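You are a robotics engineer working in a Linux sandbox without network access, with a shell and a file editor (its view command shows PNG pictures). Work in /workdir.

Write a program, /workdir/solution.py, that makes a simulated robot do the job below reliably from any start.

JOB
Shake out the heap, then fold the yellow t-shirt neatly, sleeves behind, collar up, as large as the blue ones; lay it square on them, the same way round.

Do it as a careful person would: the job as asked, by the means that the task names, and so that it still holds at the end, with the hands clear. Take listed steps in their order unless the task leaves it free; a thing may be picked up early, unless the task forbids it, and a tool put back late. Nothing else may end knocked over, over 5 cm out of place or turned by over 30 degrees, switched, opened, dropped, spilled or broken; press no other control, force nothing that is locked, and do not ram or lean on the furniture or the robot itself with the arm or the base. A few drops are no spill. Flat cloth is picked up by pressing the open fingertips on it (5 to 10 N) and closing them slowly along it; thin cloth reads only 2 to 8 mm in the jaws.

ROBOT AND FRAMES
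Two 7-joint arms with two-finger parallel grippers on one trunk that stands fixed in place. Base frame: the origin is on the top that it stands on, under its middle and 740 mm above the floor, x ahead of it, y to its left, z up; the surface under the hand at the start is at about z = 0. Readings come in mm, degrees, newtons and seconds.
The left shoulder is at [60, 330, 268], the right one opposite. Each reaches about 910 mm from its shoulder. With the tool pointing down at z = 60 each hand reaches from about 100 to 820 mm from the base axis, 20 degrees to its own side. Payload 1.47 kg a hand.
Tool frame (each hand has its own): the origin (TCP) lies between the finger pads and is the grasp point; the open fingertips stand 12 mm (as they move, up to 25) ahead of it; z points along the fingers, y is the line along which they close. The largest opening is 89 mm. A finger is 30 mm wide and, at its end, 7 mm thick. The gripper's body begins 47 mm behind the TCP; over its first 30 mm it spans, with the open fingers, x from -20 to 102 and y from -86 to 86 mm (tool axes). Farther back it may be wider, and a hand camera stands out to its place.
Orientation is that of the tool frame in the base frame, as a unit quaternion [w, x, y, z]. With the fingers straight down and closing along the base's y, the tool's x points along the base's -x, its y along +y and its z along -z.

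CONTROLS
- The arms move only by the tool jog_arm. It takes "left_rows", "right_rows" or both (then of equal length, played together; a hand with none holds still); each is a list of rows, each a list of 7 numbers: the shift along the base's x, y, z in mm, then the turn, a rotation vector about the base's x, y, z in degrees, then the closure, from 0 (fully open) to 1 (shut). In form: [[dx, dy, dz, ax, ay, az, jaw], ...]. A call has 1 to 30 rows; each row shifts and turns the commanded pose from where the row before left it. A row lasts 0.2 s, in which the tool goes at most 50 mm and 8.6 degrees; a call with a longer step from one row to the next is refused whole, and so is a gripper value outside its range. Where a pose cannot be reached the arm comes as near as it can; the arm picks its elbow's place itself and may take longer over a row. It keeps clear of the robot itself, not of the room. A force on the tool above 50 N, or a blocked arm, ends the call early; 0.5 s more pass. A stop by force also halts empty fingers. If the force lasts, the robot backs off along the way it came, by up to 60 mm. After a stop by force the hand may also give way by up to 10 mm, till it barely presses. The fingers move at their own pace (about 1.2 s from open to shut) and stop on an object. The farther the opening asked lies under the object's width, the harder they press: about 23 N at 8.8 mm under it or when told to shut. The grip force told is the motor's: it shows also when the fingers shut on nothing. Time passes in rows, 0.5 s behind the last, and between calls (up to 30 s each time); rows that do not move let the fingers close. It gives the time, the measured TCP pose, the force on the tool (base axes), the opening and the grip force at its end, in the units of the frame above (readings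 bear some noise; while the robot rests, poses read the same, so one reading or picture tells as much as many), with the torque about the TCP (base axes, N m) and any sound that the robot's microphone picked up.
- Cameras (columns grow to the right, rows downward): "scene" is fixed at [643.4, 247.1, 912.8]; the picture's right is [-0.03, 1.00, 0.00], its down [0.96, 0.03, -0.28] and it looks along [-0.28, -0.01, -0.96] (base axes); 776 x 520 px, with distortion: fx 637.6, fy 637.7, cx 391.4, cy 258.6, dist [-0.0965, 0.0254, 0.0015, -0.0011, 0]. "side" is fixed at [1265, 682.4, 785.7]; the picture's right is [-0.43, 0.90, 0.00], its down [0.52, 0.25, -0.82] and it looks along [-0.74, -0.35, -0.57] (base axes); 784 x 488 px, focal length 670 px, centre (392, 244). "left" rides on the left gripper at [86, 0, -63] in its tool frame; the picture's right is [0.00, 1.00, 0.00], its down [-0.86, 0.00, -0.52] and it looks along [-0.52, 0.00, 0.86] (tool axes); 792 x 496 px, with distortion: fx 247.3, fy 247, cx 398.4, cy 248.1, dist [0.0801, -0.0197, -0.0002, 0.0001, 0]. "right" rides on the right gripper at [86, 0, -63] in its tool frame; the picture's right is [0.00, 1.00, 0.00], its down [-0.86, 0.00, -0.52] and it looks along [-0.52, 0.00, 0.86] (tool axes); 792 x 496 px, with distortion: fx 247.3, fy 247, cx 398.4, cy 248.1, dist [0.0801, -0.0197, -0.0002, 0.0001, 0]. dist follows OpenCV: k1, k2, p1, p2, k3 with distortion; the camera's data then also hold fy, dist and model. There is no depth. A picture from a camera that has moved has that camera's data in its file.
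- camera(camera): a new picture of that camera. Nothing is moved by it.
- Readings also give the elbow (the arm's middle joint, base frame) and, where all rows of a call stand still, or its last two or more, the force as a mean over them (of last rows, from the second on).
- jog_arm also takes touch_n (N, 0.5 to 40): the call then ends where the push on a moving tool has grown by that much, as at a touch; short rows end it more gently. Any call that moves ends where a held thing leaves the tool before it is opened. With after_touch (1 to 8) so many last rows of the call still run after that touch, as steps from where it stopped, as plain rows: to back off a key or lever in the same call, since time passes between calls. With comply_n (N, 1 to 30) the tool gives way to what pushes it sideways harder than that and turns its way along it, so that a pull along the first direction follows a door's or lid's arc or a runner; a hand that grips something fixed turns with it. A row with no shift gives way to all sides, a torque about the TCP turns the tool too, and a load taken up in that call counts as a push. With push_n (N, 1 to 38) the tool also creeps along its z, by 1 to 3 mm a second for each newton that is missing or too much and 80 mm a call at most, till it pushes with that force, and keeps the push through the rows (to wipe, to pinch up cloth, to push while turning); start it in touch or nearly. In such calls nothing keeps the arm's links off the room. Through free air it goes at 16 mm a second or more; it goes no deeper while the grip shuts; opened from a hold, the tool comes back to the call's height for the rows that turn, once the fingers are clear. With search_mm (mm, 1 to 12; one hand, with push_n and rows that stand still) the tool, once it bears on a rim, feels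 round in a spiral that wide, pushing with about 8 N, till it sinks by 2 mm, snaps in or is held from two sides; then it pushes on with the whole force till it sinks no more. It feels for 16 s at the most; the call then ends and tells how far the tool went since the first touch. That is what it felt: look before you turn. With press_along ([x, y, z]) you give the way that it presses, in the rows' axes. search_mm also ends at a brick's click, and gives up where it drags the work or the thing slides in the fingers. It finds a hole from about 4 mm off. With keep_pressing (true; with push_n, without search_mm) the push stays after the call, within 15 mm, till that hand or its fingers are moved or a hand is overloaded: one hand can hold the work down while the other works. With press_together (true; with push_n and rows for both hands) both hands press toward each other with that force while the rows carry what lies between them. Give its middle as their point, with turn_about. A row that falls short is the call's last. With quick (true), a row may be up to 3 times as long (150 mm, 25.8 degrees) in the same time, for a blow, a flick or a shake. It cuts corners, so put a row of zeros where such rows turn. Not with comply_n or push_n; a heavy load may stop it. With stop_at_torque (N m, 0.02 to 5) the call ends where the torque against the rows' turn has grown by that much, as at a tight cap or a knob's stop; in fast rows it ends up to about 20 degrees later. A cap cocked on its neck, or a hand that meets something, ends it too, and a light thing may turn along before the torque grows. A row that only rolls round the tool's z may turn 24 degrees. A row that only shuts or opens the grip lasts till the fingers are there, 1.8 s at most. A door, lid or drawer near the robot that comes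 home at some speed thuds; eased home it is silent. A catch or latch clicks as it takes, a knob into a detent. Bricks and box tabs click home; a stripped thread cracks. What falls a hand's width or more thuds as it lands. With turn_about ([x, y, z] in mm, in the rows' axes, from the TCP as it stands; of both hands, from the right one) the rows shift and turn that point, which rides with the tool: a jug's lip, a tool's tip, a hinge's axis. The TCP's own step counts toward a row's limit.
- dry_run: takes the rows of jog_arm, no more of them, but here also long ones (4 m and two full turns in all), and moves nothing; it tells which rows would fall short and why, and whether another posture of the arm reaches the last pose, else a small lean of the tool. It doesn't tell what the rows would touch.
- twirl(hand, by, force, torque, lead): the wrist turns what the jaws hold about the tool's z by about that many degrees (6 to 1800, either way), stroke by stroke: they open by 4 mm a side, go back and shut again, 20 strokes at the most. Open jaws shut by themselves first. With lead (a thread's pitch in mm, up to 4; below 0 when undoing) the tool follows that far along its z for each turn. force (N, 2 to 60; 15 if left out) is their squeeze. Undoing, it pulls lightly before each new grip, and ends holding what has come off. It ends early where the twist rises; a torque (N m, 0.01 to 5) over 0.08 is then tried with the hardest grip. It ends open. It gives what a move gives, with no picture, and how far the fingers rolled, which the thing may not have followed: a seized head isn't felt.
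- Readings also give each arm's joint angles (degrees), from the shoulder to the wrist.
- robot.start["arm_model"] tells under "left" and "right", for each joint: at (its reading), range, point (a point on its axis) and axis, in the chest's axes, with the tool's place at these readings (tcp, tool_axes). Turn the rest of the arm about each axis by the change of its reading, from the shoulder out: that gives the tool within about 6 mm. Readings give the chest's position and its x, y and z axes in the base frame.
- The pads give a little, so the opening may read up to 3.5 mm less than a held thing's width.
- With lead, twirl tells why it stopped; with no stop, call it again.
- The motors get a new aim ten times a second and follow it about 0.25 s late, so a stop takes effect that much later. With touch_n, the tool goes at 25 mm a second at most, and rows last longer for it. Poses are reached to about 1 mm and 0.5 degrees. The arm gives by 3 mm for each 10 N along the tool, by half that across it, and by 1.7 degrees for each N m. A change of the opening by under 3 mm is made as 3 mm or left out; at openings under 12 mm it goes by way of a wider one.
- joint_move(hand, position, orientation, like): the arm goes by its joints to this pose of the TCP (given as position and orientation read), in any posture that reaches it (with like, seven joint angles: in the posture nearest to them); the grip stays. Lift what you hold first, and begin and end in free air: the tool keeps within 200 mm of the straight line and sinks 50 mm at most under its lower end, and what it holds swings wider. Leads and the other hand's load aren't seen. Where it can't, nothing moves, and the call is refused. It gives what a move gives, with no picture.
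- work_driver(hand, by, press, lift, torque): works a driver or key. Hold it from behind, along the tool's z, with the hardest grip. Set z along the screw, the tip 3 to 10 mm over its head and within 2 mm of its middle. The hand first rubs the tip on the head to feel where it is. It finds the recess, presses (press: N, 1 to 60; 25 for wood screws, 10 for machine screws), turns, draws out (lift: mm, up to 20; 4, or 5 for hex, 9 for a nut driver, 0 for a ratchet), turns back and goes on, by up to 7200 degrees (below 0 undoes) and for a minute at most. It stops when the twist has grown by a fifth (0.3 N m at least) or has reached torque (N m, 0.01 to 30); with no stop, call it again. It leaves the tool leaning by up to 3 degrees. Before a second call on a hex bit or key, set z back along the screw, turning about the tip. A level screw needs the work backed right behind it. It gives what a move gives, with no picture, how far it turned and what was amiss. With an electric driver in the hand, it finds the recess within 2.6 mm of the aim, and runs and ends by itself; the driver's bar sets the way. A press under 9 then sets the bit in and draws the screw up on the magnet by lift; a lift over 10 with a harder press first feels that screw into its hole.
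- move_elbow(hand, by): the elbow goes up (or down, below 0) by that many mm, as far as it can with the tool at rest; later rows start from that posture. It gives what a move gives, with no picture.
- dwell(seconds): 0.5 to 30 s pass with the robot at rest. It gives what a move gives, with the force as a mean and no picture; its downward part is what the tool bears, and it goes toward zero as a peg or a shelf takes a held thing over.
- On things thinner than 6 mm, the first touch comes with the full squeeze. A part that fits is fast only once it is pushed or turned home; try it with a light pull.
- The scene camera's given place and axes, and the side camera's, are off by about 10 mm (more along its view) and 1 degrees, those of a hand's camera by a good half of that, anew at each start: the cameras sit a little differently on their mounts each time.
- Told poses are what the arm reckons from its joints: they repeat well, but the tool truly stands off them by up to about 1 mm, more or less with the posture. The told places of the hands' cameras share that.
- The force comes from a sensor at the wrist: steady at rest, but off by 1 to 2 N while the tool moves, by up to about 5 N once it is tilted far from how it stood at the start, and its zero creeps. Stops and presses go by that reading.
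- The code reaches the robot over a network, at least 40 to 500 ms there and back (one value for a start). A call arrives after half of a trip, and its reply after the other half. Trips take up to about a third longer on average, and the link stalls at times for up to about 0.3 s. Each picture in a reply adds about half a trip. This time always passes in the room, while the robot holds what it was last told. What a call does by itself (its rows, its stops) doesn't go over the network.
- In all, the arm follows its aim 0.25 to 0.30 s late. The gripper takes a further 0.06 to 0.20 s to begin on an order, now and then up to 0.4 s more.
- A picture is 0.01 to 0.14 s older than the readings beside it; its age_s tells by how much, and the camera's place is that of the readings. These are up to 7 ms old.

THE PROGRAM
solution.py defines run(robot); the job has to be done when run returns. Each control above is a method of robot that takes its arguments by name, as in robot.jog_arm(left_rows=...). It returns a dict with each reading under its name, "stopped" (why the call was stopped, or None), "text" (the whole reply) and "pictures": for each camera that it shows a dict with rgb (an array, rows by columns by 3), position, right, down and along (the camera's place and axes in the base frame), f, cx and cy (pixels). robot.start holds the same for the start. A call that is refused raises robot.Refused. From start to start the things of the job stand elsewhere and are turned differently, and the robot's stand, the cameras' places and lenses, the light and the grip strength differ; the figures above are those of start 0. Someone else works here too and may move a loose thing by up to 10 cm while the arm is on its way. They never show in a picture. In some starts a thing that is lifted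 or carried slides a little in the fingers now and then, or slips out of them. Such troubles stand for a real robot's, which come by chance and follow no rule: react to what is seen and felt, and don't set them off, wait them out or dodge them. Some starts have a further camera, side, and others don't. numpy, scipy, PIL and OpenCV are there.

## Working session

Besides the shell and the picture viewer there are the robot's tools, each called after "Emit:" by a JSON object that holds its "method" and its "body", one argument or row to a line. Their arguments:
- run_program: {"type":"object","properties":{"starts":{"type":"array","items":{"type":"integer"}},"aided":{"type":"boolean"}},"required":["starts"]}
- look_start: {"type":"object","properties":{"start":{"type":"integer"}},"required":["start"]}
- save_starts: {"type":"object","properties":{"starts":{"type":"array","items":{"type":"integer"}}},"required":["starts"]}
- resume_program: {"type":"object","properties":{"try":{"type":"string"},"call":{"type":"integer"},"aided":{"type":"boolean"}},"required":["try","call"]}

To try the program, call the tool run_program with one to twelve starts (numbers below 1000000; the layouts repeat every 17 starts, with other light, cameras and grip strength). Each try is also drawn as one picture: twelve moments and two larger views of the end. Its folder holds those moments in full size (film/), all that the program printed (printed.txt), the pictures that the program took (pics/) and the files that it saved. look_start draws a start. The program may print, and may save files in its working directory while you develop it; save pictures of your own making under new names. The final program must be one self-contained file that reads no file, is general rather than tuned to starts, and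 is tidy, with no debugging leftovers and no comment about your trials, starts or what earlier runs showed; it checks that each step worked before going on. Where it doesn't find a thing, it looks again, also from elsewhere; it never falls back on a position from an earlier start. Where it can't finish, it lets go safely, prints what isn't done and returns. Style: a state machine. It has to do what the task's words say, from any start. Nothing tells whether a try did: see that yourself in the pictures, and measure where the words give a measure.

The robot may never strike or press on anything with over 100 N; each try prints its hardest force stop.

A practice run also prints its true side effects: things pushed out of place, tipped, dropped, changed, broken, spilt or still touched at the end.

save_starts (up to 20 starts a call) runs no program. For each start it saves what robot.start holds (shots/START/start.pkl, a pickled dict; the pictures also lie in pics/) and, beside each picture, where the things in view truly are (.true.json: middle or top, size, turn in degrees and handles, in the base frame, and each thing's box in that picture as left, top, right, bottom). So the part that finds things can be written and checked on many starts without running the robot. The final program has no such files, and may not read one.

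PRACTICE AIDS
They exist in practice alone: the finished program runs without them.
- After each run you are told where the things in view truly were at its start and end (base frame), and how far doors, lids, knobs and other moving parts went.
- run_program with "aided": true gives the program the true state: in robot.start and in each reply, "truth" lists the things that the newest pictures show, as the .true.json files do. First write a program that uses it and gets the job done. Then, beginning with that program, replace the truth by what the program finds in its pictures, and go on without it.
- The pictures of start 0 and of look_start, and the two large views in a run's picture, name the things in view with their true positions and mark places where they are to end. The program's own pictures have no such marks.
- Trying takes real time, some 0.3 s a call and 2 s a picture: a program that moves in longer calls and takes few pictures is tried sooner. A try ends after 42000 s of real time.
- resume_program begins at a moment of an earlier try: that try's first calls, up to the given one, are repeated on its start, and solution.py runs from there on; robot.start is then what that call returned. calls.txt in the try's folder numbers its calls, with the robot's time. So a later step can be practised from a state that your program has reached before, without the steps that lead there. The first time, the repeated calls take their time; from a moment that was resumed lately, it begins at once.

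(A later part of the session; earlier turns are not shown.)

```bash
cd /workdir; cat dev/cloth.py | sed -n 1,416p | grep -n "def \|class " ; sed -n '/^class Cloth/,$p' dev/cloth.py; cat dev/acts.py
```

```text
9:def neckline(front,n=40):
11:def resample(P,h):
14:def outline(front,h):
21:def make_mesh(h,seed=0):
45:def bend(x:'V',acc:'V',bi:'I',bk:'V',nb:'i',n:'i'):
61:def normals(x:'V',tri:'I',nt:'i',vn:'V',n:'i'):
77:def broad(x:'V',n:'i',tri:'I',nt:'i',head:'I',nxt:'I',cell:'I',cand:'I',start:'I',old:'I',oldstart:'I',tmp:'I',cnt:'I',r:'f',lo:'f',inv:'f'):
138:def narrow(x:'V',w:'F',n:'i',tri:'I',nt:'i',tg:'V',cand:'I',start:'I',ci:'I',cd:'V',r:'f',ghost:'I'):
207:def steps(x:'V',p:'V',v:'V',acc:'V',vn:'V',w:'F',n:'i',ei:'I',ed:'V',ne:'i',ci:'I',cd:'V',nc:'i',pin:'I',pv:'V',npin:'i',count:'i',dt:'f',th:'f',mu:'f',mug:'f',drag:'f',damp:'f',soft:'f',box:'V',nbox:'i',visc:'f'):
270:def untangle(x:'V',w:'F',n:'i',tri:'I',tg:'V',cand:'I',start:'I',nb:'I',nbs:'I',ghost:'I',push:'V',hold:'i'):
319:def nudge(x:'V',w:'F',push:'V',n:'i',k:'f'):
324:def moved(x:'V',x0:'V',v:'V',n:'i',out:'F'):
338:class Cloth:
339:    def __init__(s,h=20.,seed=0,ell=13.,mu=.5,mug=.45,th=2.4,dt=.0015,soft=.25,damp=.6,visc=.02,hold=0,icm=.4):
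348:        def cot(a,b,c): u,v=uv[b]-uv[a],uv[c]-uv[a]; return u@v/abs(u[0]*v[1]-u[1]*v[0])
363:    def set_ell(s,ell): s.ell=ell; s.bk=(s.bk1*np.sqrt(9810*ell**3)).astype('f4')
364:    def flat(s,origin=(0,0),angle=0,face=1):
366:    def set(s,x):
368:    def weights(s):
371:    def boxes(s,boxes):
375:    def layers(s,p):
379:    def grab(s,name,tip,R,opening=42.,depth=60.,squeeze=.35):
392:    def drop(s,name):
394:    def advance(s,T,poses=None):
412:    def settle(s,most=1.5):
416:    def at(s,name): return s.x[s.marks[name],:3].astype(float)
class Cloth:
    def __init__(s,h=20.,seed=0,ell=13.,mu=.5,mug=.45,th=2.4,dt=.0015,soft=.25,damp=.6,visc=.02,hold=0,icm=.4):
        s.h,s.seed,s.ell,s.mu,s.mug,s.th,s.dt,s.soft,s.damp,s.visc=h,seed,ell,mu,mug,th,dt,soft,damp,visc
        s.uv,s.side,T=make_mesh(h,seed); n=s.n=len(s.uv); s.tri=np.ascontiguousarray(T,'i4'); t=T[:,:3]; uv=s.uv
        d1,d2=uv[t[:,1]]-uv[t[:,0]],uv[t[:,2]]-uv[t[:,0]]; A=np.abs(d1[:,0]*d2[:,1]-d1[:,1]*d2[:,0])/2
        m=np.bincount(t.ravel(),np.repeat(A/3,3)); m0=m.mean(); s.w0=(m0/np.maximum(m,.6*m0)).astype('f4')
        E={}
        for j,(a,b,c) in enumerate(t):
            for p,q,o in((a,b,c),(b,c,a),(c,a,b)): E.setdefault((min(p,q),max(p,q)),[]).append((o,j))
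        s.E=E; e=np.array(list(E))[np.random.default_rng(0).permutation(len(E))]; s.ei=np.ascontiguousarray(e,'i4'); s.rest=nrm(uv[e[:,0]]-uv[e[:,1]])
        def cot(a,b,c): u,v=uv[b]-uv[a],uv[c]-uv[a]; return u@v/abs(u[0]*v[1]-u[1]*v[0])
        bi=[];bk=[]
        for (a,b),o in E.items():
            if len(o)==2 and T[o[0][1],3]==T[o[1][1],3]:
                (c,j),(d,k)=o; c1,c2,c3,c4=cot(a,b,c),cot(a,b,d),cot(b,a,c),cot(b,a,d)
                bi.append((a,b,c,d)); bk.append(np.array([c3+c4,c1+c2,-c1-c3,-c2-c4])*np.sqrt(1/(A[j]+A[k])/m0))
        o=np.random.default_rng(0).permutation(len(bi)); s.bi=np.array(bi,'i4')[o]; s.bk1=np.array(bk)[o]; s.set_ell(ell)
        V=lambda k:np.zeros((k,4),'f4'); I=lambda k:np.zeros(k,'i4')
        s.x,s.p,s.v,s.acc,s.vn,s.x0=[V(n) for _ in range(6)]; s.tg=V(4*len(t)); s.ci=I(120000); s.cd=V(60000); s.ed=V(len(e))
        s.head=I(64**3)-1; s.nxt,s.cell,s.cnt=I(n),I(n),I(n); s.tmp=I(64*n); s.cand=[I(128*n),I(128*n)]; s.start=[I(n+1),I(n+1)]
        nb=sorted((p,q,o[0][0],o[1][0] if len(o)>1 else -1) for (a,b),o in E.items() for p,q in((a,b),(b,a))); nb=np.array(nb,'i4')
        s.nb=nb[:,1:].copy(); s.nbs=np.searchsorted(nb[:,0],np.arange(n+1)).astype('i4'); s.ghost=I(n); s.push=V(n); s.tick=0; s.cross=0; s.hold=hold; s.icm=icm
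        s.box=V(5*12); s.nbox=0; s.pins={}; s.out=np.zeros(2,'f4'); s.flat(); s.speed=0.; s.uv4=V(n); s.uv4[:,:2]=uv
        near=lambda p:int(nrm(uv-p).argmin())
        s.marks={'H1':near(HEM),'H2':near(HEM*[-1,1]),'S1':near(TIP*[-1,1]),'S2':near(TIP),'A1':near(SHO*[-1,1]),'A2':near(SHO),'N':near([0,460])}
    def set_ell(s,ell): s.ell=ell; s.bk=(s.bk1*np.sqrt(9810*ell**3)).astype('f4')
    def flat(s,origin=(0,0),angle=0,face=1):
        a=np.radians(angle); s.set(np.c_[((s.uv-[0,236])*[face,1])@np.array([[np.cos(a),np.sin(a)],[-np.sin(a),np.cos(a)]])+origin,s.th*(1+.55*face*s.side)])
    def set(s,x):
        s.x[:,:3]=x; s.v[:]=0; s.start[0][:]=0; s.start[1][:]=0; s.x0[:]=1e4; s.x0[0]=0; s.pins={}; s.weights(); s.speed=0.
    def weights(s):
        s.w=s.w0.copy(); s.pin=np.concatenate([np.zeros(0,int)]+[p[0] for p in s.pins.values()]).astype('i4'); s.w[s.pin]=0
        a,b=s.w[s.ei[:,0]],s.w[s.ei[:,1]]; s.ed[:,0]=s.rest; s.ed[:,1]=a/np.maximum(a+b,1e-6); s.ed[:,2]=b/np.maximum(a+b,1e-6); s.pv=np.zeros((len(s.pin),4),'f4')
    def boxes(s,boxes):
        """(centre, axes as rows, half sizes, radius)"""
        s.nbox=len(boxes)
        for k,(c,R,half,r) in enumerate(boxes): s.box[5*k,:3]=c; s.box[5*k+1:5*k+4,:3]=R; s.box[5*k+4]=[*half,r]
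    def layers(s,p):
        """triangles over a point, top first: (z, triangle, weights)"""
        t=s.tri[:,:3]; P=s.x[t,:2]-np.asarray(p)[:2]; c=P[:,[1,2,0],0]*P[:,[2,0,1],1]-P[:,[1,2,0],1]*P[:,[2,0,1],0]; w=c/(c.sum(1)[:,None]+1e-9)
        j=np.flatnonzero((w>=0).all(1)); z=(s.x[t[j],2]*w[j]).sum(1); o=np.argsort(-z); return z[o],j[o],w[j][o]
    def grab(s,name,tip,R,opening=42.,depth=60.,squeeze=.35):
        """pin what lies between the fingers; tip is the middle between the fingertips, R the tool frame"""
        across=R[:,0]*[1,1,0]; across/=nrm(across); along=np.cross(across,[0,0,-1.]); got=set()
        for a in(-9,0,9):
            for b in np.array((-.27,0,.27))*opening:
                q=tip+a*across+b*along; z,j,w=s.layers(q)
                for zz,jj,ww in zip(z,j,w):
                    if zz>tip[2]-depth and zz<tip[2]+70: got.add(int(s.tri[jj,ww.argmax()]))
        for p in s.pins.values(): got-=set(p[0].tolist())
        if not got: return 0
        i=np.array(sorted(got)); x=s.x[i,:3].astype(float); b=(x-tip)@along; reach=max(np.abs(b).max(),8)
        x1=x-(1-squeeze)*b[:,None]*along; x1[:,2]+=(1-squeeze)*(reach-np.abs(b))*.9
        s.pins[name]=[i,(x-tip)@R,(x1-tip)@R,0.]; s.weights(); return len(i)
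    def drop(s,name):
        if s.pins.pop(name,None): s.weights()
    def advance(s,T,poses=None):
        """poses: name -> (tip, frame, squeeze 0..1) at the end of T"""
        k=4; rounds=max(int(round(T/s.dt/k)),1); dt=T/rounds/k; nt=len(s.tri); n=s.n
        if s.pins:
            goal=np.concatenate([poses[h][0]+(p[1]+poses[h][2]*(p[2]-p[1]))@poses[h][1].T for h,p in s.pins.items()]); s.pv[:,:3]=(goal-s.x[s.pin,:3])/T
        for it in range(rounds):
            moved(s.x,s.x0,s.v,n,s.out); s.speed=float(s.out[1])
            if s.out[0]>4:
                s.cand.reverse(); s.start.reverse(); s.x0[:]=s.x
                s.ncand=broad(s.x,n,s.tri,nt,s.head,s.nxt,s.cell,s.cand[0],s.start[0],s.cand[1],s.start[1],s.tmp,s.cnt,8.,s.x.min(0)-1,1/18.); s.nbroad=getattr(s,'nbroad',0)+1
            s.nc=narrow(s.x,s.w,n,s.tri,nt,s.tg,s.cand[0],s.start[0],s.ci,s.cd,s.th+min(1+s.speed*.012,3.5),s.ghost)
            s.tick+=1
            if s.tick%4==0: s.cross=untangle(s.x,s.w,n,s.tri,s.tg,s.cand[0],s.start[0],s.nb,s.nbs,s.ghost,s.push,s.hold)
            if s.cross: nudge(s.x,s.w,s.push,n,s.icm)
            if it%4==0: normals(s.x,s.tri,nt,s.vn,n)
            for half in range(2):
                bend(s.x,s.acc,s.bi,s.bk,len(s.bi),n)
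                steps(s.x,s.p,s.v,s.acc,s.vn,s.w,n,s.ei,s.ed,len(s.ei),s.ci,s.cd,s.nc,s.pin,s.pv,len(s.pin),k//2,dt,s.th,s.mu,s.mug,.003,s.damp,s.soft,s.box,s.nbox,s.visc)
    def settle(s,most=1.5):
        for _ in range(int(most/.06)):
            s.advance(.06,{h:p[4] for h,p in s.pins.items()} if s.pins else None)
            if s.speed<3: break
    def at(s,name): return s.x[s.marks[name],:3].astype(float)
"""picks on the local cloth without arms"""
from draw import *
import time
UPv=np.array([0,0,1.]); un=lambda v:v/max(nrm(v),1e-9)
hd=lambda a:np.array([np.cos(np.radians(a)),np.sin(np.radians(a)),0]); brg=lambda v:np.degrees(np.arctan2(v[1],v[0]))
def down(closing): y=hd(closing); return np.stack([np.cross(y,-UPv),y,-UPv],1)
def tension(c,name):
    """pull of the cloth on a hand, in cloth weights"""
    m=np.zeros(c.n,bool); m[c.pins[name][0]]=1; a,b=c.ei.T; e=np.flatnonzero(m[a]!=m[b]); d=(c.x[b[e],:3]-c.x[a[e],:3])*np.where(m[a[e]],1,-1)[:,None]
    return (d*np.maximum(1-c.rest[e]/nrm(d),0)[:,None]).sum(0)/c.dt**2/9810/c.n
class Hands:
    DT=.048
    def __init__(s,c,points,closings,opening=42.,depth=60):
        s.c=c; s.p=np.array([[p[0],p[1],6.] for p in points]); s.a=np.array(closings,float); s.sq=0.
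        for k in range(len(s.p)):
            z=c.layers(s.p[k])[0]; s.p[k,2]=max(z[0]*.45 if len(z) else 0,3)
        s.got=[c.grab(k,s.p[k],down(s.a[k]),opening,depth) for k in range(len(s.p))]
        s.uv=[c.uv[c.pins[k][0]] if k in c.pins else np.zeros((0,2)) for k in range(len(s.p))]
        s.f=[s.p.copy(),s.p.copy()]; s.to(s.p,T=.3,sq=1.)
    def tick(s):
        s.f[0]+=(s.p-s.f[0])*.38; s.f[1]+=(s.f[0]-s.f[1])*.38
        s.c.advance(s.DT,{k:(s.f[1][k],down(s.a[k]),s.sq) for k in range(len(s.p))})
    def to(s,p,speed=300,T=None,a=None,sq=None):
        p=np.array(p,float)+0*s.p; n=max(int(round((T or nrm(p-s.p).max()/speed)/s.DT)),1); p0,a0,q0=s.p.copy(),s.a.copy(),s.sq
        for i in range(1,n+1):
            t=i/n; s.p=p0+t*(p-p0)
            if a is not None: s.a=a0+t*(a-a0)
            if sq is not None: s.sq=q0+t*(sq-q0)
            s.tick()
        return s
    def by(s,d,speed=300,**k): return s.to(s.p+d,speed,**k)
    def rest(s,T): return s.to(s.p,T=T)
    def stretch(s,most=560,limit=.55):
        u=un(s.p[0]-s.p[1])
        while nrm(s.p[0]-s.p[1])<most and len(s.c.pins)==2 and tension(s.c,1)@u-tension(s.c,0)@u<2*limit: s.by(np.array([u,-u])*5,T=s.DT)
        s.p=s.f[1]+np.array([-u,u])*5
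    def release(s,settle=1.,sq=.4):
        s.rest(.3); s.to(s.p,T=.15,sq=sq)
        for k in range(len(s.p)): s.c.drop(k)
        s.c.settle(settle)
def pick(c,points,closings,rng,sign=1,shake='jerk',top=None,spy=None,speed=350,ahead=None):
    h=Hands(c,points,closings); two=len(points)==2
    if not c.pins: return h
    ahead=np.cross(UPv,un((h.p[0]-h.p[1])*[1,1,0]))*sign if two else hd(closings[0]+180+rng.uniform(-70,70)) if ahead is None else ahead
    top=top or (rng.uniform(470,540) if two else rng.uniform(500,620)); d=hd(rng.uniform(0,360))*rng.uniform(0,300)
    mid=h.p.mean(0); narrow=(mid-h.p)*.12
    h.by(25*UPv,130).by(.1*d+top*.25*UPv+narrow,300); a=h.a.copy()
    if two: a=a+((brg(ahead)-a+90)%180-90)*rng.uniform(.3,1)
    h.to((h.p+.9*d)*[1,1,0]+top*UPv,420,a=a)
    if two: h.rest(.3); h.stretch()
    h.span=nrm(h.p[0]-h.p[-1]); h.rest(.2)
    for _ in range(2 if shake else 0):
        if shake=='jerk': h.by(-140*UPv,700).by(140*UPv,700)
        elif shake=='swing': h.by(110*ahead,550).by(-110*ahead,550)
    h.rest(.5); h.hang=top-c.x[:,2].min()
    if spy: spy(h,ahead)
    L=min(h.hang+20,top) ; h.to(h.p*[1,1,0]+L*UPv,speed); h.to((h.p+ahead*(L+rng.uniform(0,70)))*[1,1,0]+12*UPv,speed); h.release(); h.ahead=ahead
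    return h
def heap(c,rng):
    c.flat(angle=rng.uniform(0,360),face=rng.choice([-1,1])); i=rng.integers(c.n); h=Hands(c,[c.x[i]],[0]); h.by(520*UPv,700).rest(.3)
    for z in np.linspace(450,70,5): h.to(np.r_[c.x[:,:2].mean(0)+rng.normal(size=2)*35,z],400,a=h.a+rng.normal()*30)
    h.release()
def magic(c,names):
    """bring marks out of any state into two hands"""
    R=down(0); p=np.array([c.at(k) for k in names]); h=Hands.__new__(Hands); h.c=c; h.p=p; h.a=np.zeros(len(p)); h.sq=0; h.f=[p.copy(),p.copy()]
    for k,nm in enumerate(names): c.pins[k]=[np.array([c.marks[nm]]),np.zeros((1,3)),np.zeros((1,3)),0]
    c.weights(); return h
def mask_of(c,step=4.,half=400):
    o=(c.x[:,:2].min(0)+c.x[:,:2].max(0))/2-half; z,a,b,cnt=geometry(c,c.x,o,step,int(2*half/step)); return o,z,a,cnt
def area(c): return (mask_of(c)[1]>0).sum()*16.
```

```bash
cd /workdir; cat dev/draw.py | grep -n "def \|TARGETS" ; sed -n '/^def geometry/,/^def /p' dev/draw.py; cat dev/foldtest.py; ls runs/005_start2 runs/005_start2/pics | head -40; cat data/../dev/ed.py; ls -la data
```

```text
6:def raster(P:'V',A:'V',B:'V',tri:'I',nt:'i',zb:'F',oa:'V',ob:'V',cnt:'V',size:'i'):
41:def subdivide(c):
56:def textures():
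60:        def dist(*lines):
71:def geometry(c,x,origin,step,size,eye=None,plane=0.):
78:def blobs(rng,size,k): return cv2.resize(rng.normal(size=(k,k)).astype('f4'),(size,size),interpolation=cv2.INTER_CUBIC)
79:def shade(z,a,b,step,rng):
96:def picture(c,x,origin,step,size,rng,eye=None):
99:def top(c,x=None,half=330,step=2.,marks=True,centre=None,seed=0):
106:def sideview(c,az=0,x=None,half=330,step=2.):
109:def sheet(ims,cols,out='/tmp/m.jpg'):
114:TARGETS={'H':((152,20),30),'S':((232,330),38),'A':((136,408),32),'N':((30,450),45)}
115:def heat(sums,step):
118:    return np.array([[np.exp(-np.maximum(m[...,2]-2*(m[...,0]*u*sg+m[...,1]*v)+u*u+v*v-150,0)/(2*w*w))*cover for sg in(1,-1)] for (u,v),w in TARGETS.values()])
def geometry(c,x,origin,step,size,eye=None,plane=0.):
    """origin: place of pixel (0,0); columns along x, rows along y. Gives height, (u,v,.,2*front+outside), normal, layers"""
    S,t,A=subdivide(c); P=np.zeros((S.shape[0],4),'f4'); P[:,:3]=S@x[:,:3].astype('f4'); N=np.zeros_like(P); normals(P,t,len(t),N,len(P))
    if eye is not None: P[:,:2]=eye[:2]+(P[:,:2]-eye[:2])*((eye[2]-plane)/np.maximum(eye[2]-P[:,2:3],20))
    P[:,:2]=(P[:,:2]-origin[:2])/step+1e-3
    z=np.full((size,size),-1,'f4'); a,b,cnt=np.zeros((3,size,size,4),'f4'); raster(P,A,N,t,len(t),z,a,b,cnt,size)
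    return z,a,b,cnt
def blobs(rng,size,k): return cv2.resize(rng.normal(size=(k,k)).astype('f4'),(size,size),interpolation=cv2.INTER_CUBIC)
from acts import *
from scipy.spatial.transform import Rotation as Ro
class Edge(Hands):
    """edge grips: points are the inner fingertips, a the outward bearing; the held strip turns up by tilt"""
    def __init__(s,c,points,outs,tilt=70,depth=40,floor=0):
        s.c=c; s.p=np.array([[p[0],p[1],0.] for p in points]); s.a=np.array(outs,float); s.sq=0.
        for k,(p,a) in enumerate(zip(s.p,s.a)):
            z=c.layers(p)[0]; p[2]=(z[0]+floor)/2 if len(z) else 3; R=down(a); got=set()
            for u in(-11,0,11):
                for v in np.arange(3,depth,9): got|={int(c.tri[j,w.argmax()]) for zz,j,w in zip(*c.layers(p+R[:,0]*u+R[:,1]*v))}
            i=np.array(sorted(got)); L=(c.x[i,:3]-p)@R; c.pins[k]=[i,L,L,0]
        c.weights(); s.f=[s.p.copy(),s.p.copy()]; s.to(s.p+UPv*4,T=.5,sq=tilt)
    def tick(s):
        s.f[0]+=(s.p-s.f[0])*.38; s.f[1]+=(s.f[0]-s.f[1])*.38
        s.c.advance(s.DT,{k:(s.f[1][k],Ro.from_rotvec(np.cross(hd(s.a[k]),UPv)*np.radians(s.sq)).as_matrix()@down(s.a[k]),0) for k in range(len(s.p))})
    def release(s):
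        s.rest(.3)
        for k in range(len(s.p)): s.c.drop(k)
        s.c.settle(1.)
def arc(h,ends,lift=.85,n=8,speed=250,z=12,tilt=130):
    p0=h.p.copy(); ends=np.array([[e[0],e[1],z] for e in ends],float); r=nrm((ends-p0)[:,:2])[:,None]/2; t0=h.sq
    for t in np.arange(1,n+1)/n:
        s=(1-np.cos(np.pi*t))/2; h.to(p0+s*(ends-p0)+UPv*r*lift*min(np.sin(np.pi*t),1.15*2*min(s,1-s)+.25)*(t<1),speed,sq=t0+s*(tilt-t0))
def P(u,v): return np.array([u,v-236,0.])
T=lambda c,**k:top(c,marks=False,half=200,step=1.6,**k)
def sides(c,F=108,ims=None):
    for s in(1,-1):
        h=Edge(c,[P(s*142,20),P(s*215,335)],[90-90*s]*2,depth=30); arc(h,[P(s*(2*F-142),20),P(s*(2*F-215),335)],z=16,lift=.7); h.release()
        if ims is not None: ims.append(top(c,marks=False,half=250,step=2))
def half(c,ims=None):
    h=Edge(c,[P(s*72,425) for s in(1,-1)],[90,90]); arc(h,[P(s*72,42) for s in(1,-1)],z=24,lift=.8); h.release()
    if ims is not None: ims.append(T(c))
def size(c):
    o,z,a,_=mask_of(c,2.); r=cv2.minAreaRect(cv2.findNonZero((z>0).astype('u1'))); return np.round(np.array(r[1])*2).tolist(),round(float((z>0).sum()/r[1][0]/r[1][1]),2),np.percentile(z[z>0],[50,98]).round().tolist()
def packet(kw,ims=None):
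    c=Cloth(15,th=2.4,soft=.1,**kw); c.flat(face=-1); c.settle(); sides(c,108,ims); half(c,ims); x=c.x[:,:3]; x0=x-(x.min(0)+x.max(0))/2*[1,1,0]; c.set(x0); return c,x0
KW=(dict(ell=11,mu=.6),dict(ell=15,mu=.4))
if __name__=='__main__':
  ims=[]
  for kw in KW:
    c,x0=packet(kw,ims); print(size(c)); lo,hi=x0.min(0),x0.max(0)
    for name,p,d,L in(('fold',[0,hi[1]-32],hd(90),210),('fcorner',[hi[0]-30,hi[1]-30],hd(48),280),('ccorner',[hi[0]-38,lo[1]+40],hd(-50),280)):
        for mode in('hang','drag','low','over'):
            c.set(x0); c.boxes([(d*480,np.eye(3),[95,110,29],12)]); h=Edge(c,[p],[brg(d)]); e=h.p[0]*[1,1,0]+d*480
            if mode=='hang':
                h.by(-d*L*.4+UPv*L*.7,250).to(h.p*[1,1,0]+UPv*(L+70),250).to(e-d*(L-20)+UPv*(L+70),250).rest(.6)
                h.by(-UPv*45,150).to(e-d*L*.4+UPv*(41+L*.6),200).to(e+UPv*62,200)
            elif mode=='drag': h.by(UPv*15,100).to(e-d*(L+120)+UPv*25,200).to(e-d*(L+20)+UPv*110,200).to(e-d*120+UPv*100,200).to(e+UPv*62,200)
            elif mode=='low': h.by(UPv*8,100).to(e-d*(L+80)+UPv*20,200).to(e-d*(L+20)+UPv*65,200).to(e+UPv*58,200)
            else: h.by(UPv*15,100).to(e-d*(L+120)+UPv*25,200).to(e-d*(L+20)+UPv*110,200).to(e+d*15+UPv*100,200).to(e-d*5+UPv*55,200)
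            h.release(); c.boxes([]); print(name,mode,size(c)); ims.append(T(c))
  sheet(ims,5)
runs/005_start2:
calls.txt
chart1.jpg
chart2.jpg
chart3.jpg
chart4.jpg
chart5.jpg
film
film.png
log.pkl
pics
printed.txt
solution.py

runs/005_start2/pics:
000_left.json
000_left.png
000_right.json
000_right.png
000_scene.json
000_scene.png
000_side.json
000_side.png
004_left.json
004_left.png
005_right.json
005_right.png
006_scene.json
006_scene.png
015_side.json
015_side.png
026_left.json
026_left.png
027_right.json
027_right.png
028_scene.json
028_scene.png
036_side.json
036_side.png
050_right.json
def edit(f,*pairs):
    s=open('/workdir/'+f).read()
    for a,b in pairs:
        assert s.count(a)==1,(f,a,s.count(a)); s=s.replace(a,b)
    open('/workdir/'+f,'w').write(s)
total 23580
drwxr-xr-x 2 agent agent     4096 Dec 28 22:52 .
drwxr-xr-x 9 agent agent     4096 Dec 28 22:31 ..
-rw-r--r-- 1 agent agent 15654737 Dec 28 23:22 g1.pkl
-rw-r--r-- 1 agent agent  8295464 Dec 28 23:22 g2.pkl
-rw-r--r-- 1 agent agent   175519 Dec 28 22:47 t0.net
```

```bash
cd /workdir; pkill -f "gen.py 2"; cd dev; (OMP_NUM_THREADS=1 nohup python -c "
import net; net.train('t1',1500)" > /tmp/t1.log 2>&1 &) ; cd ..; grep -B2 -A3 push runs/005_start2/printed.txt | cut -c1-170 | head -40; cat > /tmp/s.py <<'E'
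import sys; sys.path.insert(0,'/workdir/dev')
import gen, numpy as np, collections
D=gen.load(); print(len(D))
R=collections.defaultdict(list)
for a,b in zip(D,D[1:]):
    if b['k']==a['k']+1 and b['kind'] not in('fold','heap') and not b['slip']:
        kind=''.join(sorted(x[0] for x in b['kind'].split('-')))+('x' if '-' in b['kind'] and b['kind'][1]==b['kind'][4] else '') if b['kind'][0].isupper() else b['kind']
        R[kind,'all'].append(b['area']); 
        if kind in('HH','AA'): R[kind,str(b['shake'])].append(b['area'])
for k in sorted(R): r=np.array(R[k]); print(k,len(r),int(r.mean()),round((r>150000).mean(),2),round((r>160000).mean(),2))
E
python /tmp/s.py; python - <<'E'
import json,glob
print({t['name'] for f in glob.glob('/workdir/shots/*/pics/*.true.json') for t in json.load(open(f))['things']})
print(json.load(open('/workdir/shots/0/pics/000_scene.true.json')))
E
sed -n 56,98p dev/draw.py
```

```text
8 joint_move left  | think 0.0 real 9/58 t 16.9(+2.6)  l[161, -171, 133] w88.8 f0 r[-329, -637, 232] w88.8 f0 dq 0
9 jog_arm 6  | think 0.0 real 44/102 t 18.8(+1.9)  l[161, -170, 34] w41.9 f5 r[-329, -637, 232] w88.8 f0
10 jog_arm 9 push | think 0.0 real 430/532 t 27.2(+8.4)  l[162, -172, 34] w7.3 f7 r[-329, -637, 232] w88.8 f0
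11 jog_arm 18  | think 0.0 real 150/682 t 31.5(+4.3)  l[272, -360, 495] w5.6 f1 r[-328, -637, 232] w88.8 f0
HANG {'H1': [267.0, -441.0, 233.0], 'H2': [303.0, -422.0, 103.0], 'S1': [217.0, -418.0, 94.0], 'S2': [236.0, -427.0, 435.0], 'N': [179.0, -390.0, 253.0]} 0.11
12 camera side  | think 0.0 real 4/686 t 31.5(+0.0) 
--
24 joint_move right  | think 0.0 real 16/975 t 57.5(+4.7)  l[466, 113, 203] w88.4 f0 r[271, -217, 133] w88.8 f0 dq 1
25 jog_arm 6  | think 0.0 real 20/995 t 59.4(+1.9)  l[466, 113, 203] w88.4 f0 r[270, -216, 33] w41.6 f0
26 jog_arm 9 push | think 0.0 real 127/1122 t 63.7(+4.3)  l[466, 113, 203] w88.4 f0 r[273, -215, 30] w3.3 f7
27 jog_arm 21  | think 0.0 real 111/1234 t 68.5(+4.8)  l[466, 113, 203] w88.4 f0 r[358, -443, 628] w2.6 f1
HANG {'H1': [393.0, -507.0, 76.0], 'H2': [358.0, -474.0, 235.0], 'S1': [374.0, -451.0, 607.0], 'S2': [458.0, -493.0, 124.0], 'N': [361.0, -391.0, 370.0]} 0.1
28 camera side  | think 0.0 real 3/1237 t 68.5(+0.0) 
--
43 joint_move left  | think 0.0 real 8/1496 t 101.7(+2.4)  l[264, -180, 132] w88.4 f1 r[337, -294, 133] w88.8 f0 dq 1
44 jog_arm 6  | think 0.0 real 19/1515 t 103.5(+1.8)  l[265, -182, 36] w42.2 f5 r[336, -295, 32] w41.6 f0
45 jog_arm 9 push | think 0.0 real 373/1888 t 112.4(+8.9)  l[266, -183, 35] w7.6 f7 r[338, -293, 28] w3.6 f8
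46 jog_arm 10  | think 0.0 real 94/1982 t 115.2(+2.8)  l[61, -217, 523] w3.6 f34 r[215, -390, 527] w3.3 f33
47 jog_arm 14  | think 0.0 real 43/2025 t 116.6(+1.4) stopped in row 4 (left hand): the force on the tool changed by as much as was asked; the commanded pose now lies on 
time: 116.6
--
63 joint_move left  | think 0.0 real 6/2483 t 148.1(+1.5)  l[326, -102, 133] w88.8 f0 r[143, 14, 133] w88.8 f0 dq 0
64 jog_arm 6  | think 0.0 real 19/2501 t 150.0(+1.9)  l[326, -101, 32] w42.2 f0 r[142, 15, 33] w41.6 f0
65 jog_arm 9 push | think 0.0 real 263/2764 t 158.7(+8.7)  l[328, -104, 29] w6.3 f8 r[143, 16, 29] w4.0 f8
66 jog_arm 18  | think 0.0 real 117/2881 t 162.9(+4.2)  l[39, -137, 475] w3.3 f10 r[345, -449, 477] w3.6 f10
67 jog_arm 13  | think 0.0 real 43/2925 t 164.3(+1.4) stopped in row 4 (left hand): the force on the tool changed by as much as was asked; the commanded pose now lies on 
time: 164.3
3902
('A', 'all') 45 72631 0.0 0.0
('AA', 'None') 218 145655 0.41 0.14
('AA', 'all') 686 145262 0.41 0.15
('AA', 'jerk') 211 146260 0.42 0.16
('AA', 'swing') 257 144110 0.41 0.14
('AH', 'all') 98 89954 0.0 0.0
('AHx', 'all') 38 136925 0.18 0.03
('AS', 'all') 103 125838 0.05 0.02
('H', 'all') 68 72745 0.0 0.0
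('HH', 'None') 210 154513 0.8 0.42
('HH', 'all') 573 154716 0.79 0.39
('HH', 'jerk') 180 155025 0.79 0.34
('HH', 'swing') 183 154646 0.78 0.4
('HS', 'all') 132 106515 0.0 0.0
('HSx', 'all') 51 149355 0.65 0.31
('S', 'all') 80 71916 0.0 0.0
('SS', 'all') 130 110974 0.0 0.0
('tip', 'all') 339 72398 0.0 0.0
('tips', 'all') 446 110083 0.12 0.07
('trail', 'all') 1 70080 0.0 0.0
{'comb set box', 'yellow t-shirt', 'folded blue t-shirt', 'floor fan vanes'}
{'time_s': 0.0, 'things': [{'name': 'yellow t-shirt', 'centre': [609.0, 422.0, 35.0], 'corners': [[711.0, 472.0, 10.0], [623.0, 545.0, 4.0], [515.0, 427.0, 10.0], [584.0, 295.0, 3.0]], 'top_z': 129.0, 'own_corners': [[633.0, 345.0, 2.0], [585.0, 412.0, 1.0], [694.0, 474.0, 1.0], [562.0, 339.0, 3.0]], 'lies_open': 0.18, 'neck': [623.0, 527.0, 2.0], 'box': [420, 357, 605, 510]}, {'name': 'folded blue t-shirt', 'centre': [308.0, 45.0, 31.0], 'size': [215.0, 244.0, 21.0], 'yaw': 34.0, 'tilt': 0, 'foot_top_z': [21.0, 41.0], 'box': [163, 121, 351, 294]}, {'name': 'folded blue t-shirt', 'centre': [311.0, 45.0, 10.0], 'size': [215.0, 244.0, 21.0], 'yaw': 32.0, 'tilt': 0, 'foot_top_z': [-2.0, 22.0], 'box': [165, 203, 345, 294]}]}
def textures():
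    """maps over (x+280, y+10) for back and front: stitching, ribs, hem band, seam"""
    out=[]
    for front in(0,1):
        def dist(*lines):
            im=np.ones((1000,1120),'u1')
            for l in lines:
                for s in(1,-1): cv2.polylines(im,[((np.array(l)*[s,1]+[280,10])*2).round().astype('i4')],False,0,1)
            return cv2.distanceTransform(im,cv2.DIST_L2,5)[::2,::2]/2
        t=np.linspace(0,1,20)[:,None]; arm=dist((1-t)**2*SHO+2*t*(1-t)*np.array([122,345])+t*t*PIT)
        hem=dist([(0,0),HEM],[CUFF,TIP]); neck=dist(neckline(front)); seam=dist([HEM,PIT,CUFF],[TIP,SHO,HPS]); g=lambda d,w:np.exp(-(d/w)**2/2)
        yy,xx=np.mgrid[-10:490,-280:280]; ribs=np.sin(np.arctan2(xx,(505 if front else 600)-yy)*(68 if front else 125))*(neck<15)
        out.append(np.stack([g(hem-13.5,1.3),g(arm,1.1)+.8*g(arm-5.5,1.),g(neck-15,1.3)+.7*g(neck-21,1.)+.45*(ribs+.3*(neck<15)),g(seam,1.3)+.6*g(seam-5.5,1.),hem<13.5,np.minimum(np.minimum(hem,neck),9)/9],-1).astype('f4'))
    return np.concatenate(out)
TEX=textures(); TEXA,TEXB=np.ascontiguousarray(TEX[...,:4]),np.ascontiguousarray(TEX[...,4:])
def geometry(c,x,origin,step,size,eye=None,plane=0.):
    """origin: place of pixel (0,0); columns along x, rows along y. Gives height, (u,v,.,2*front+outside), normal, layers"""
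    S,t,A=subdivide(c); P=np.zeros((S.shape[0],4),'f4'); P[:,:3]=S@x[:,:3].astype('f4'); N=np.zeros_like(P); normals(P,t,len(t),N,len(P))
    if eye is not None: P[:,:2]=eye[:2]+(P[:,:2]-eye[:2])*((eye[2]-plane)/np.maximum(eye[2]-P[:,2:3],20))
    P[:,:2]=(P[:,:2]-origin[:2])/step+1e-3
    z=np.full((size,size),-1,'f4'); a,b,cnt=np.zeros((3,size,size,4),'f4'); raster(P,A,N,t,len(t),z,a,b,cnt,size)
    return z,a,b,cnt
def blobs(rng,size,k): return cv2.resize(rng.normal(size=(k,k)).astype('f4'),(size,size),interpolation=cv2.INTER_CUBIC)
def shade(z,a,b,step,rng):
    """linear brightness of the cloth (about 1 on flat cloth) and of the table"""
    U=rng.uniform; size=len(z); mask=z>0; z=np.maximum(z,0); flag=a[...,3]; front=flag>1.5; outer=flag-2*front>.5
    m=np.stack([a[...,0]+280,a[...,1]+10+500*front],-1).astype('f4'); t=cv2.remap(TEXA,m,None,cv2.INTER_LINEAR); t2=cv2.remap(TEXB,m,None,cv2.INTER_LINEAR)
    k=U(.22,.55); alb=1-np.minimum(t@(k*U(.7,1.3,4)*[.9,1,1,.8]).astype('f4'),.7); alb*=1-(~outer)*(U(0,.15)+U(.15,.45)*t2[...,0])
    n=b[...,:3]*np.where(outer,1,-1).astype('f4')[...,None]; n[...,0]+=blobs(rng,size,40)*U(0,.05); n[...,1]+=blobs(rng,size,40)*U(0,.05); n/=np.sqrt((n*n).sum(-1,keepdims=True))+1e-6; n[~mask]=(0,0,1)
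    ao=np.zeros_like(z); zz=z+mask*U(0,3)
    for sig,w in((2.2,.25),(5,.3),(12,.3),(28,.2)): ao+=w*U(.5,1.6)*np.clip((cv2.GaussianBlur(zz,(0,0),max(sig/step,.5))-zz)/sig,0,1.2)
    ao=np.exp(-ao*U(1.5,4.5)); lum=(.45+.55*np.abs(n[...,2]))*ao*U(.3,.8); tot=0.
    for _ in range(rng.integers(1,4)):
        an,el,w=U(0,6.3),U(.7,1.5),U(.1,.5); L=np.array([np.cos(an)*np.cos(el),np.sin(an)*np.cos(el),np.sin(el)],'f4'); sh=np.zeros_like(z)
        for d in(3,7,13,22):
            sh=np.maximum(sh,cv2.warpAffine(z,np.array([[1,0,-d*np.cos(an)/step],[0,1,-d*np.sin(an)/step]]),(size,size))-z-d*np.tan(el)-U(0,2))
        sh=cv2.GaussianBlur(np.clip(sh/3,0,1),(0,0),U(1.5,4)/step); lit=1-np.clip((blobs(rng,size,rng.integers(4,10))-U(.2,1.8))*U(1,5),0,1)
        lum=lum+w*np.maximum(n@L,0)*(1-sh)*lit*(.5+.5*ao)
    lum=lum/np.median(lum[mask]) if mask.any() else lum
    return (lum*np.where(mask,alb,1)).astype('f4')
def picture(c,x,origin,step,size,rng,eye=None):
    z,a,b,cnt=geometry(c,x,origin,step,size,eye); lum=shade(z,a,b,step,rng)**(1/2.2)
    return np.clip(lum[...,None]*np.where((z>0)[...,None],[150,122,32],[118,111,92]),0,255).astype('u1')
```

```bash
cd /workdir; python - <<'E'
import json,glob
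for f in sorted(glob.glob('/workdir/shots/*/pics/*.true.json')):
    for t in json.load(open(f))['things']:
        if 'comb' in t['name']: print(f,t)
E
grep -h -i "comb\|side effect\|pushed" runs/*/printed.txt | head; cat runs/005_start2/calls.txt | head -20; ls runs; ls runs/006_start2/pics; python - <<'E'
import sys; sys.path.insert(0,'/workdir/dev')
from lib import *
for n,k,r in recs('/workdir/runs/005_start2/log.pkl'):
    if 'push_n' in k or 'touch_n' in k: print(k.keys(), r['text'][:420].replace('\n',' | ')); print()
E
```

```text
/workdir/shots/10/pics/000_left.true.json {'name': 'comb set box', 'centre': [428.0, 11.0, 713.0], 'size': [150.0, 48.0, 26.0], 'yaw': -45.0, 'tilt': 0, 'foot_top_z': [700.0, 726.0]}
/workdir/shots/10/pics/000_right.true.json {'name': 'comb set box', 'centre': [428.0, 11.0, 713.0], 'size': [150.0, 48.0, 26.0], 'yaw': -45.0, 'tilt': 0, 'foot_top_z': [700.0, 726.0]}
/workdir/shots/10/pics/000_scene.true.json {'name': 'comb set box', 'centre': [428.0, 11.0, 713.0], 'size': [150.0, 48.0, 26.0], 'yaw': -45.0, 'tilt': 0, 'foot_top_z': [700.0, 726.0], 'box': [712, 374, 787, 524]}
/workdir/shots/10/pics/000_side.true.json {'name': 'comb set box', 'centre': [428.0, 11.0, 713.0], 'size': [150.0, 48.0, 26.0], 'yaw': -45.0, 'tilt': 0, 'foot_top_z': [700.0, 726.0]}
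/workdir/shots/12/pics/000_left.true.json {'name': 'comb set box', 'centre': [357.0, 81.0, 713.0], 'size': [150.0, 48.0, 26.0], 'yaw': -45.0, 'tilt': 0, 'foot_top_z': [700.0, 726.0]}
/workdir/shots/12/pics/000_right.true.json {'name': 'comb set box', 'centre': [357.0, 81.0, 713.0], 'size': [150.0, 48.0, 26.0], 'yaw': -45.0, 'tilt': 0, 'foot_top_z': [700.0, 726.0]}
/workdir/shots/12/pics/000_scene.true.json {'name': 'comb set box', 'centre': [357.0, 81.0, 713.0], 'size': [150.0, 48.0, 26.0], 'yaw': -45.0, 'tilt': 0, 'foot_top_z': [700.0, 726.0], 'box': [-7, 411, -2, 426]}
/workdir/shots/12/pics/000_side.true.json {'name': 'comb set box', 'centre': [357.0, 81.0, 713.0], 'size': [150.0, 48.0, 26.0], 'yaw': -45.0, 'tilt': 0, 'foot_top_z': [700.0, 726.0]}
/workdir/shots/2/pics/000_left.true.json {'name': 'comb set box', 'centre': [428.0, 11.0, 713.0], 'size': [150.0, 48.0, 26.0], 'yaw': -45.0, 'tilt': 0, 'foot_top_z': [700.0, 726.0]}
/workdir/shots/2/pics/000_right.true.json {'name': 'comb set box', 'centre': [428.0, 11.0, 713.0], 'size': [150.0, 48.0, 26.0], 'yaw': -45.0, 'tilt': 0, 'foot_top_z': [700.0, 726.0]}
/workdir/shots/2/pics/000_scene.true.json {'name': 'comb set box', 'centre': [428.0, 11.0, 713.0], 'size': [150.0, 48.0, 26.0], 'yaw': -45.0, 'tilt': 0, 'foot_top_z': [700.0, 726.0]}
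/workdir/shots/2/pics/000_side.true.json {'name': 'comb set box', 'centre': [428.0, 11.0, 713.0], 'size': [150.0, 48.0, 26.0], 'yaw': -45.0, 'tilt': 0, 'foot_top_z': [700.0, 726.0], 'box': [555, 0, 611, 35]}
/workdir/shots/21/pics/000_left.true.json {'name': 'comb set box', 'centre': [357.0, 81.0, 713.0], 'size': [150.0, 48.0, 26.0], 'yaw': -45.0, 'tilt': 0, 'foot_top_z': [700.0, 726.0]}
/workdir/shots/21/pics/000_right.true.json {'name': 'comb set box', 'centre': [357.0, 81.0, 713.0], 'size': [150.0, 48.0, 26.0], 'yaw': -45.0, 'tilt': 0, 'foot_top_z': [700.0, 726.0]}
/workdir/shots/21/pics/000_scene.true.json {'name': 'comb set box', 'centre': [357.0, 81.0, 713.0], 'size': [150.0, 48.0, 26.0], 'yaw': -45.0, 'tilt': 0, 'foot_top_z': [700.0, 726.0], 'box': [-1, -8, 80, 5]}
/workdir/shots/21/pics/000_side.true.json {'name': 'comb set box', 'centre': [357.0, 81.0, 713.0], 'size': [150.0, 48.0, 26.0], 'yaw': -45.0, 'tilt': 0, 'foot_top_z': [700.0, 726.0]}
/workdir/shots/22/pics/000_left.true.json {'name': 'comb set box', 'centre': [357.0, 81.0, 713.0], 'size': [150.0, 48.0, 26.0], 'yaw': -45.0, 'tilt': 0, 'foot_top_z': [700.0, 726.0]}
/workdir/shots/22/pics/000_right.true.json {'name': 'comb set box', 'centre': [357.0, 81.0, 713.0], 'size': [150.0, 48.0, 26.0], 'yaw': -45.0, 'tilt': 0, 'foot_top_z': [700.0, 726.0]}
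/workdir/shots/22/pics/000_scene.true.json {'name': 'comb set box', 'centre': [357.0, 81.0, 713.0], 'size': [150.0, 48.0, 26.0], 'yaw': -45.0, 'tilt': 0, 'foot_top_z': [700.0, 726.0], 'box': [-6, 340, 127, 526]}
/workdir/shots/22/pics/000_side.true.json {'name': 'comb set box', 'centre': [357.0, 81.0, 713.0], 'size': [150.0, 48.0, 26.0], 'yaw': -45.0, 'tilt': 0, 'foot_top_z': [700.0, 726.0]}
/workdir/shots/23/pics/000_left.true.json {'name': 'comb set box', 'centre': [428.0, 11.0, 713.0], 'size': [150.0, 48.0, 26.0], 'yaw': -45.0, 'tilt': 0, 'foot_top_z': [700.0, 726.0]}
/workdir/shots/23/pics/000_right.true.json {'name': 'comb set box', 'centre': [428.0, 11.0, 713.0], 'size': [150.0, 48.0, 26.0], 'yaw': -45.0, 'tilt': 0, 'foot_top_z': [700.0, 726.0]}
/workdir/shots/23/pics/000_scene.true.json {'name': 'comb set box', 'centre': [428.0, 11.0, 713.0], 'size': [150.0, 48.0, 26.0], 'yaw': -45.0, 'tilt': 0, 'foot_top_z': [700.0, 726.0], 'box': [766, 170, 788, 315]}
/workdir/shots/23/pics/000_side.true.json {'name': 'comb set box', 'centre': [428.0, 11.0, 713.0], 'size': [150.0, 48.0, 26.0], 'yaw': -45.0, 'tilt': 0, 'foot_top_z': [700.0, 726.0]}
/workdir/shots/25/pics/000_left.true.json {'name': 'comb set box', 'centre': [343.0, 640.0, 713.0], 'size': [150.0, 48.0, 26.0], 'yaw': 45.0, 'tilt': 0, 'foot_top_z': [700.0, 726.0]}
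/workdir/shots/25/pics/000_right.true.json {'name': 'comb set box', 'centre': [343.0, 640.0, 713.0], 'size': [150.0, 48.0, 26.0], 'yaw': 45.0, 'tilt': 0, 'foot_top_z': [700.0, 726.0]}
/workdir/shots/25/pics/000_scene.true.json {'name': 'comb set box', 'centre': [343.0, 640.0, 713.0], 'size': [150.0, 48.0, 26.0], 'yaw': 45.0, 'tilt': 0, 'foot_top_z': [700.0, 726.0]}
/workdir/shots/25/pics/000_side.true.json {'name': 'comb set box', 'centre': [343.0, 640.0, 713.0], 'size': [150.0, 48.0, 26.0], 'yaw': 45.0, 'tilt': 0, 'foot_top_z': [700.0, 726.0], 'box': [704, 3, 784, 150]}
1 8.5 s joint_move
2 9.8 s joint_move
3 9.9 s camera
4 10.1 s camera
5 10.3 s camera
6 12.6 s joint_move
7 14.3 s joint_move
8 16.9 s joint_move
9 18.8 s jog_arm
10 27.2 s jog_arm
11 31.5 s jog_arm
12 31.6 s camera
13 34.5 s jog_arm
14 38.9 s jog_arm
15 40.5 s dwell
16 42.2 s dwell
17 45.1 s joint_move
18 48.0 s joint_move
19 49.5 s joint_move
20 49.6 s camera
002_start1
003_start0
003_start10
003_start14
003_start15
003_start2
003_start5
003_start6
003_start9
005_start1
005_start2
005_start3
005_start5
005_start6
005_start9
006_start0
006_start10
006_start12
006_start13
006_start16
006_start2
006_start3
006_start4
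006_start5
006_start6
006_start7
006_start9
000_left.json
000_left.png
000_right.json
000_right.png
000_scene.json
000_scene.png
000_side.json
000_side.png
004_left.json
004_left.png
008_left.json
008_left.png
010_left.json
010_left.png
dict_keys(['left_rows', 'push_n', 'press_along']) time: 27.2 | left_position: [161.7, -172.3, 34.4] | left_orientation: [-0.033, -0.612, 0.789, -0.026] | left_force: [1.0, -0.8, 6.8] | left_ft_torque: [0.05, -0.08, -0.05] | left_width: 7.3 | left_gripper_force: 8.0 | left_joint angles: [62.6, 24.0, 15.3, 123.1, -8.1, 29.6, -21.1] | left_elbow: [124.1, 177.0, 514.8] | right_position: [-328.6, -636.9, 232.1] | right_orientation: [0.0, -0.511, 0.859, 0.001] | right_force: [0.0, -0.1, -0.1] | 

dict_keys(['right_rows', 'push_n', 'press_along']) time: 63.7 | left_position: [466.3, 113.2, 203.2] | left_orientation: [0.0, 0.997, -0.076, 0.002] | left_force: [0.3, -0.2, -0.2] | left_ft_torque: [0.02, 0.05, 0.0] | left_width: 88.4 | left_gripper_force: 0.0 | left_joint angles: [30.9, -0.3, -2.8, 121.6, -0.1, 58.6, 19.5] | left_elbow: [104.9, 305.9, 560.9] | right_position: [273.0, -214.9, 29.6] | right_orientation: [-0.031, 0.928, -0.364, -0.076] | right_force: [1.6, 0.5, 6.4] | right_

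dict_keys(['right_rows', 'left_rows', 'push_n', 'press_along']) time: 112.4 | left_position: [265.6, -182.9, 34.8] | left_orientation: [-0.147, -0.69, 0.693, -0.151] | left_force: [0.4, -1.5, 6.9] | left_ft_torque: [0.01, -0.04, -0.01] | left_width: 7.6 | left_gripper_force: 6.3 | left_joint angles: [50.2, 26.4, 18.5, 128.7, 21.1, 4.1, -45.7] | left_elbow: [159.0, 185.0, 508.0] | right_position: [338.3, -293.1, 28.5] | right_orientation: [0.004, 0.995, 0.092, -0.047] | right_force: [-1.1, 2.6, 7.0] | ri

dict_keys(['right_rows', 'left_rows', 'touch_n']) time: 116.6 | left_position: [65.4, -213.7, 523.3] | left_orientation: [0.547, 0.713, -0.336, 0.28] | left_force: [10.1, -10.0, -0.3] | left_ft_torque: [0.0, -0.1, 0.22] | left_width: 3.3 | left_gripper_force: 27.3 | left_joint angles: [82.7, -22.2, 7.9, 132.7, 10.8, -6.5, 30.3] | left_elbow: [45.1, 390.9, 559.0] | right_position: [218.5, -391.6, 526.8] | right_orientation: [-0.056, 0.948, -0.313, 0.026] | right_force: [-9.7, 9.2, 0.0] | ri

dict_keys(['right_rows', 'left_rows', 'push_n', 'press_along']) time: 158.7 | left_position: [328.1, -103.5, 29.3] | left_orientation: [-0.039, -0.23, 0.972, -0.019] | left_force: [0.4, -0.8, 7.6] | left_ft_torque: [-0.05, -0.07, -0.02] | left_width: 6.3 | left_gripper_force: 3.9 | left_joint angles: [24.5, 29.7, 32.9, 119.4, -18.3, 36.1, -84.6] | left_elbow: [215.0, 228.0, 501.0] | right_position: [143.1, 16.5, 29.3] | right_orientation: [-0.04, 0.936, -0.333, -0.11] | right_force: [-0.3, -0.1, 8.1] | 

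dict_keys(['right_rows', 'left_rows', 'touch_n']) time: 164.3 | left_position: [39.6, -132.8, 475.2] | left_orientation: [0.657, 0.66, -0.364, 0.02] | left_force: [7.8, -7.2, -0.7] | left_ft_torque: [0.05, -0.08, 0.24] | left_width: 3.3 | left_gripper_force: 28.0 | left_joint angles: [44.4, -43.6, 24.9, 142.5, 105.0, 56.7, -38.8] | left_elbow: [-74.9, 430.9, 512.9] | right_position: [347.7, -451.5, 478.3] | right_orientation: [0.319, 0.166, 0.932, 0.047] | right_force: [-7.7, 6.2, -0.4] | 
```

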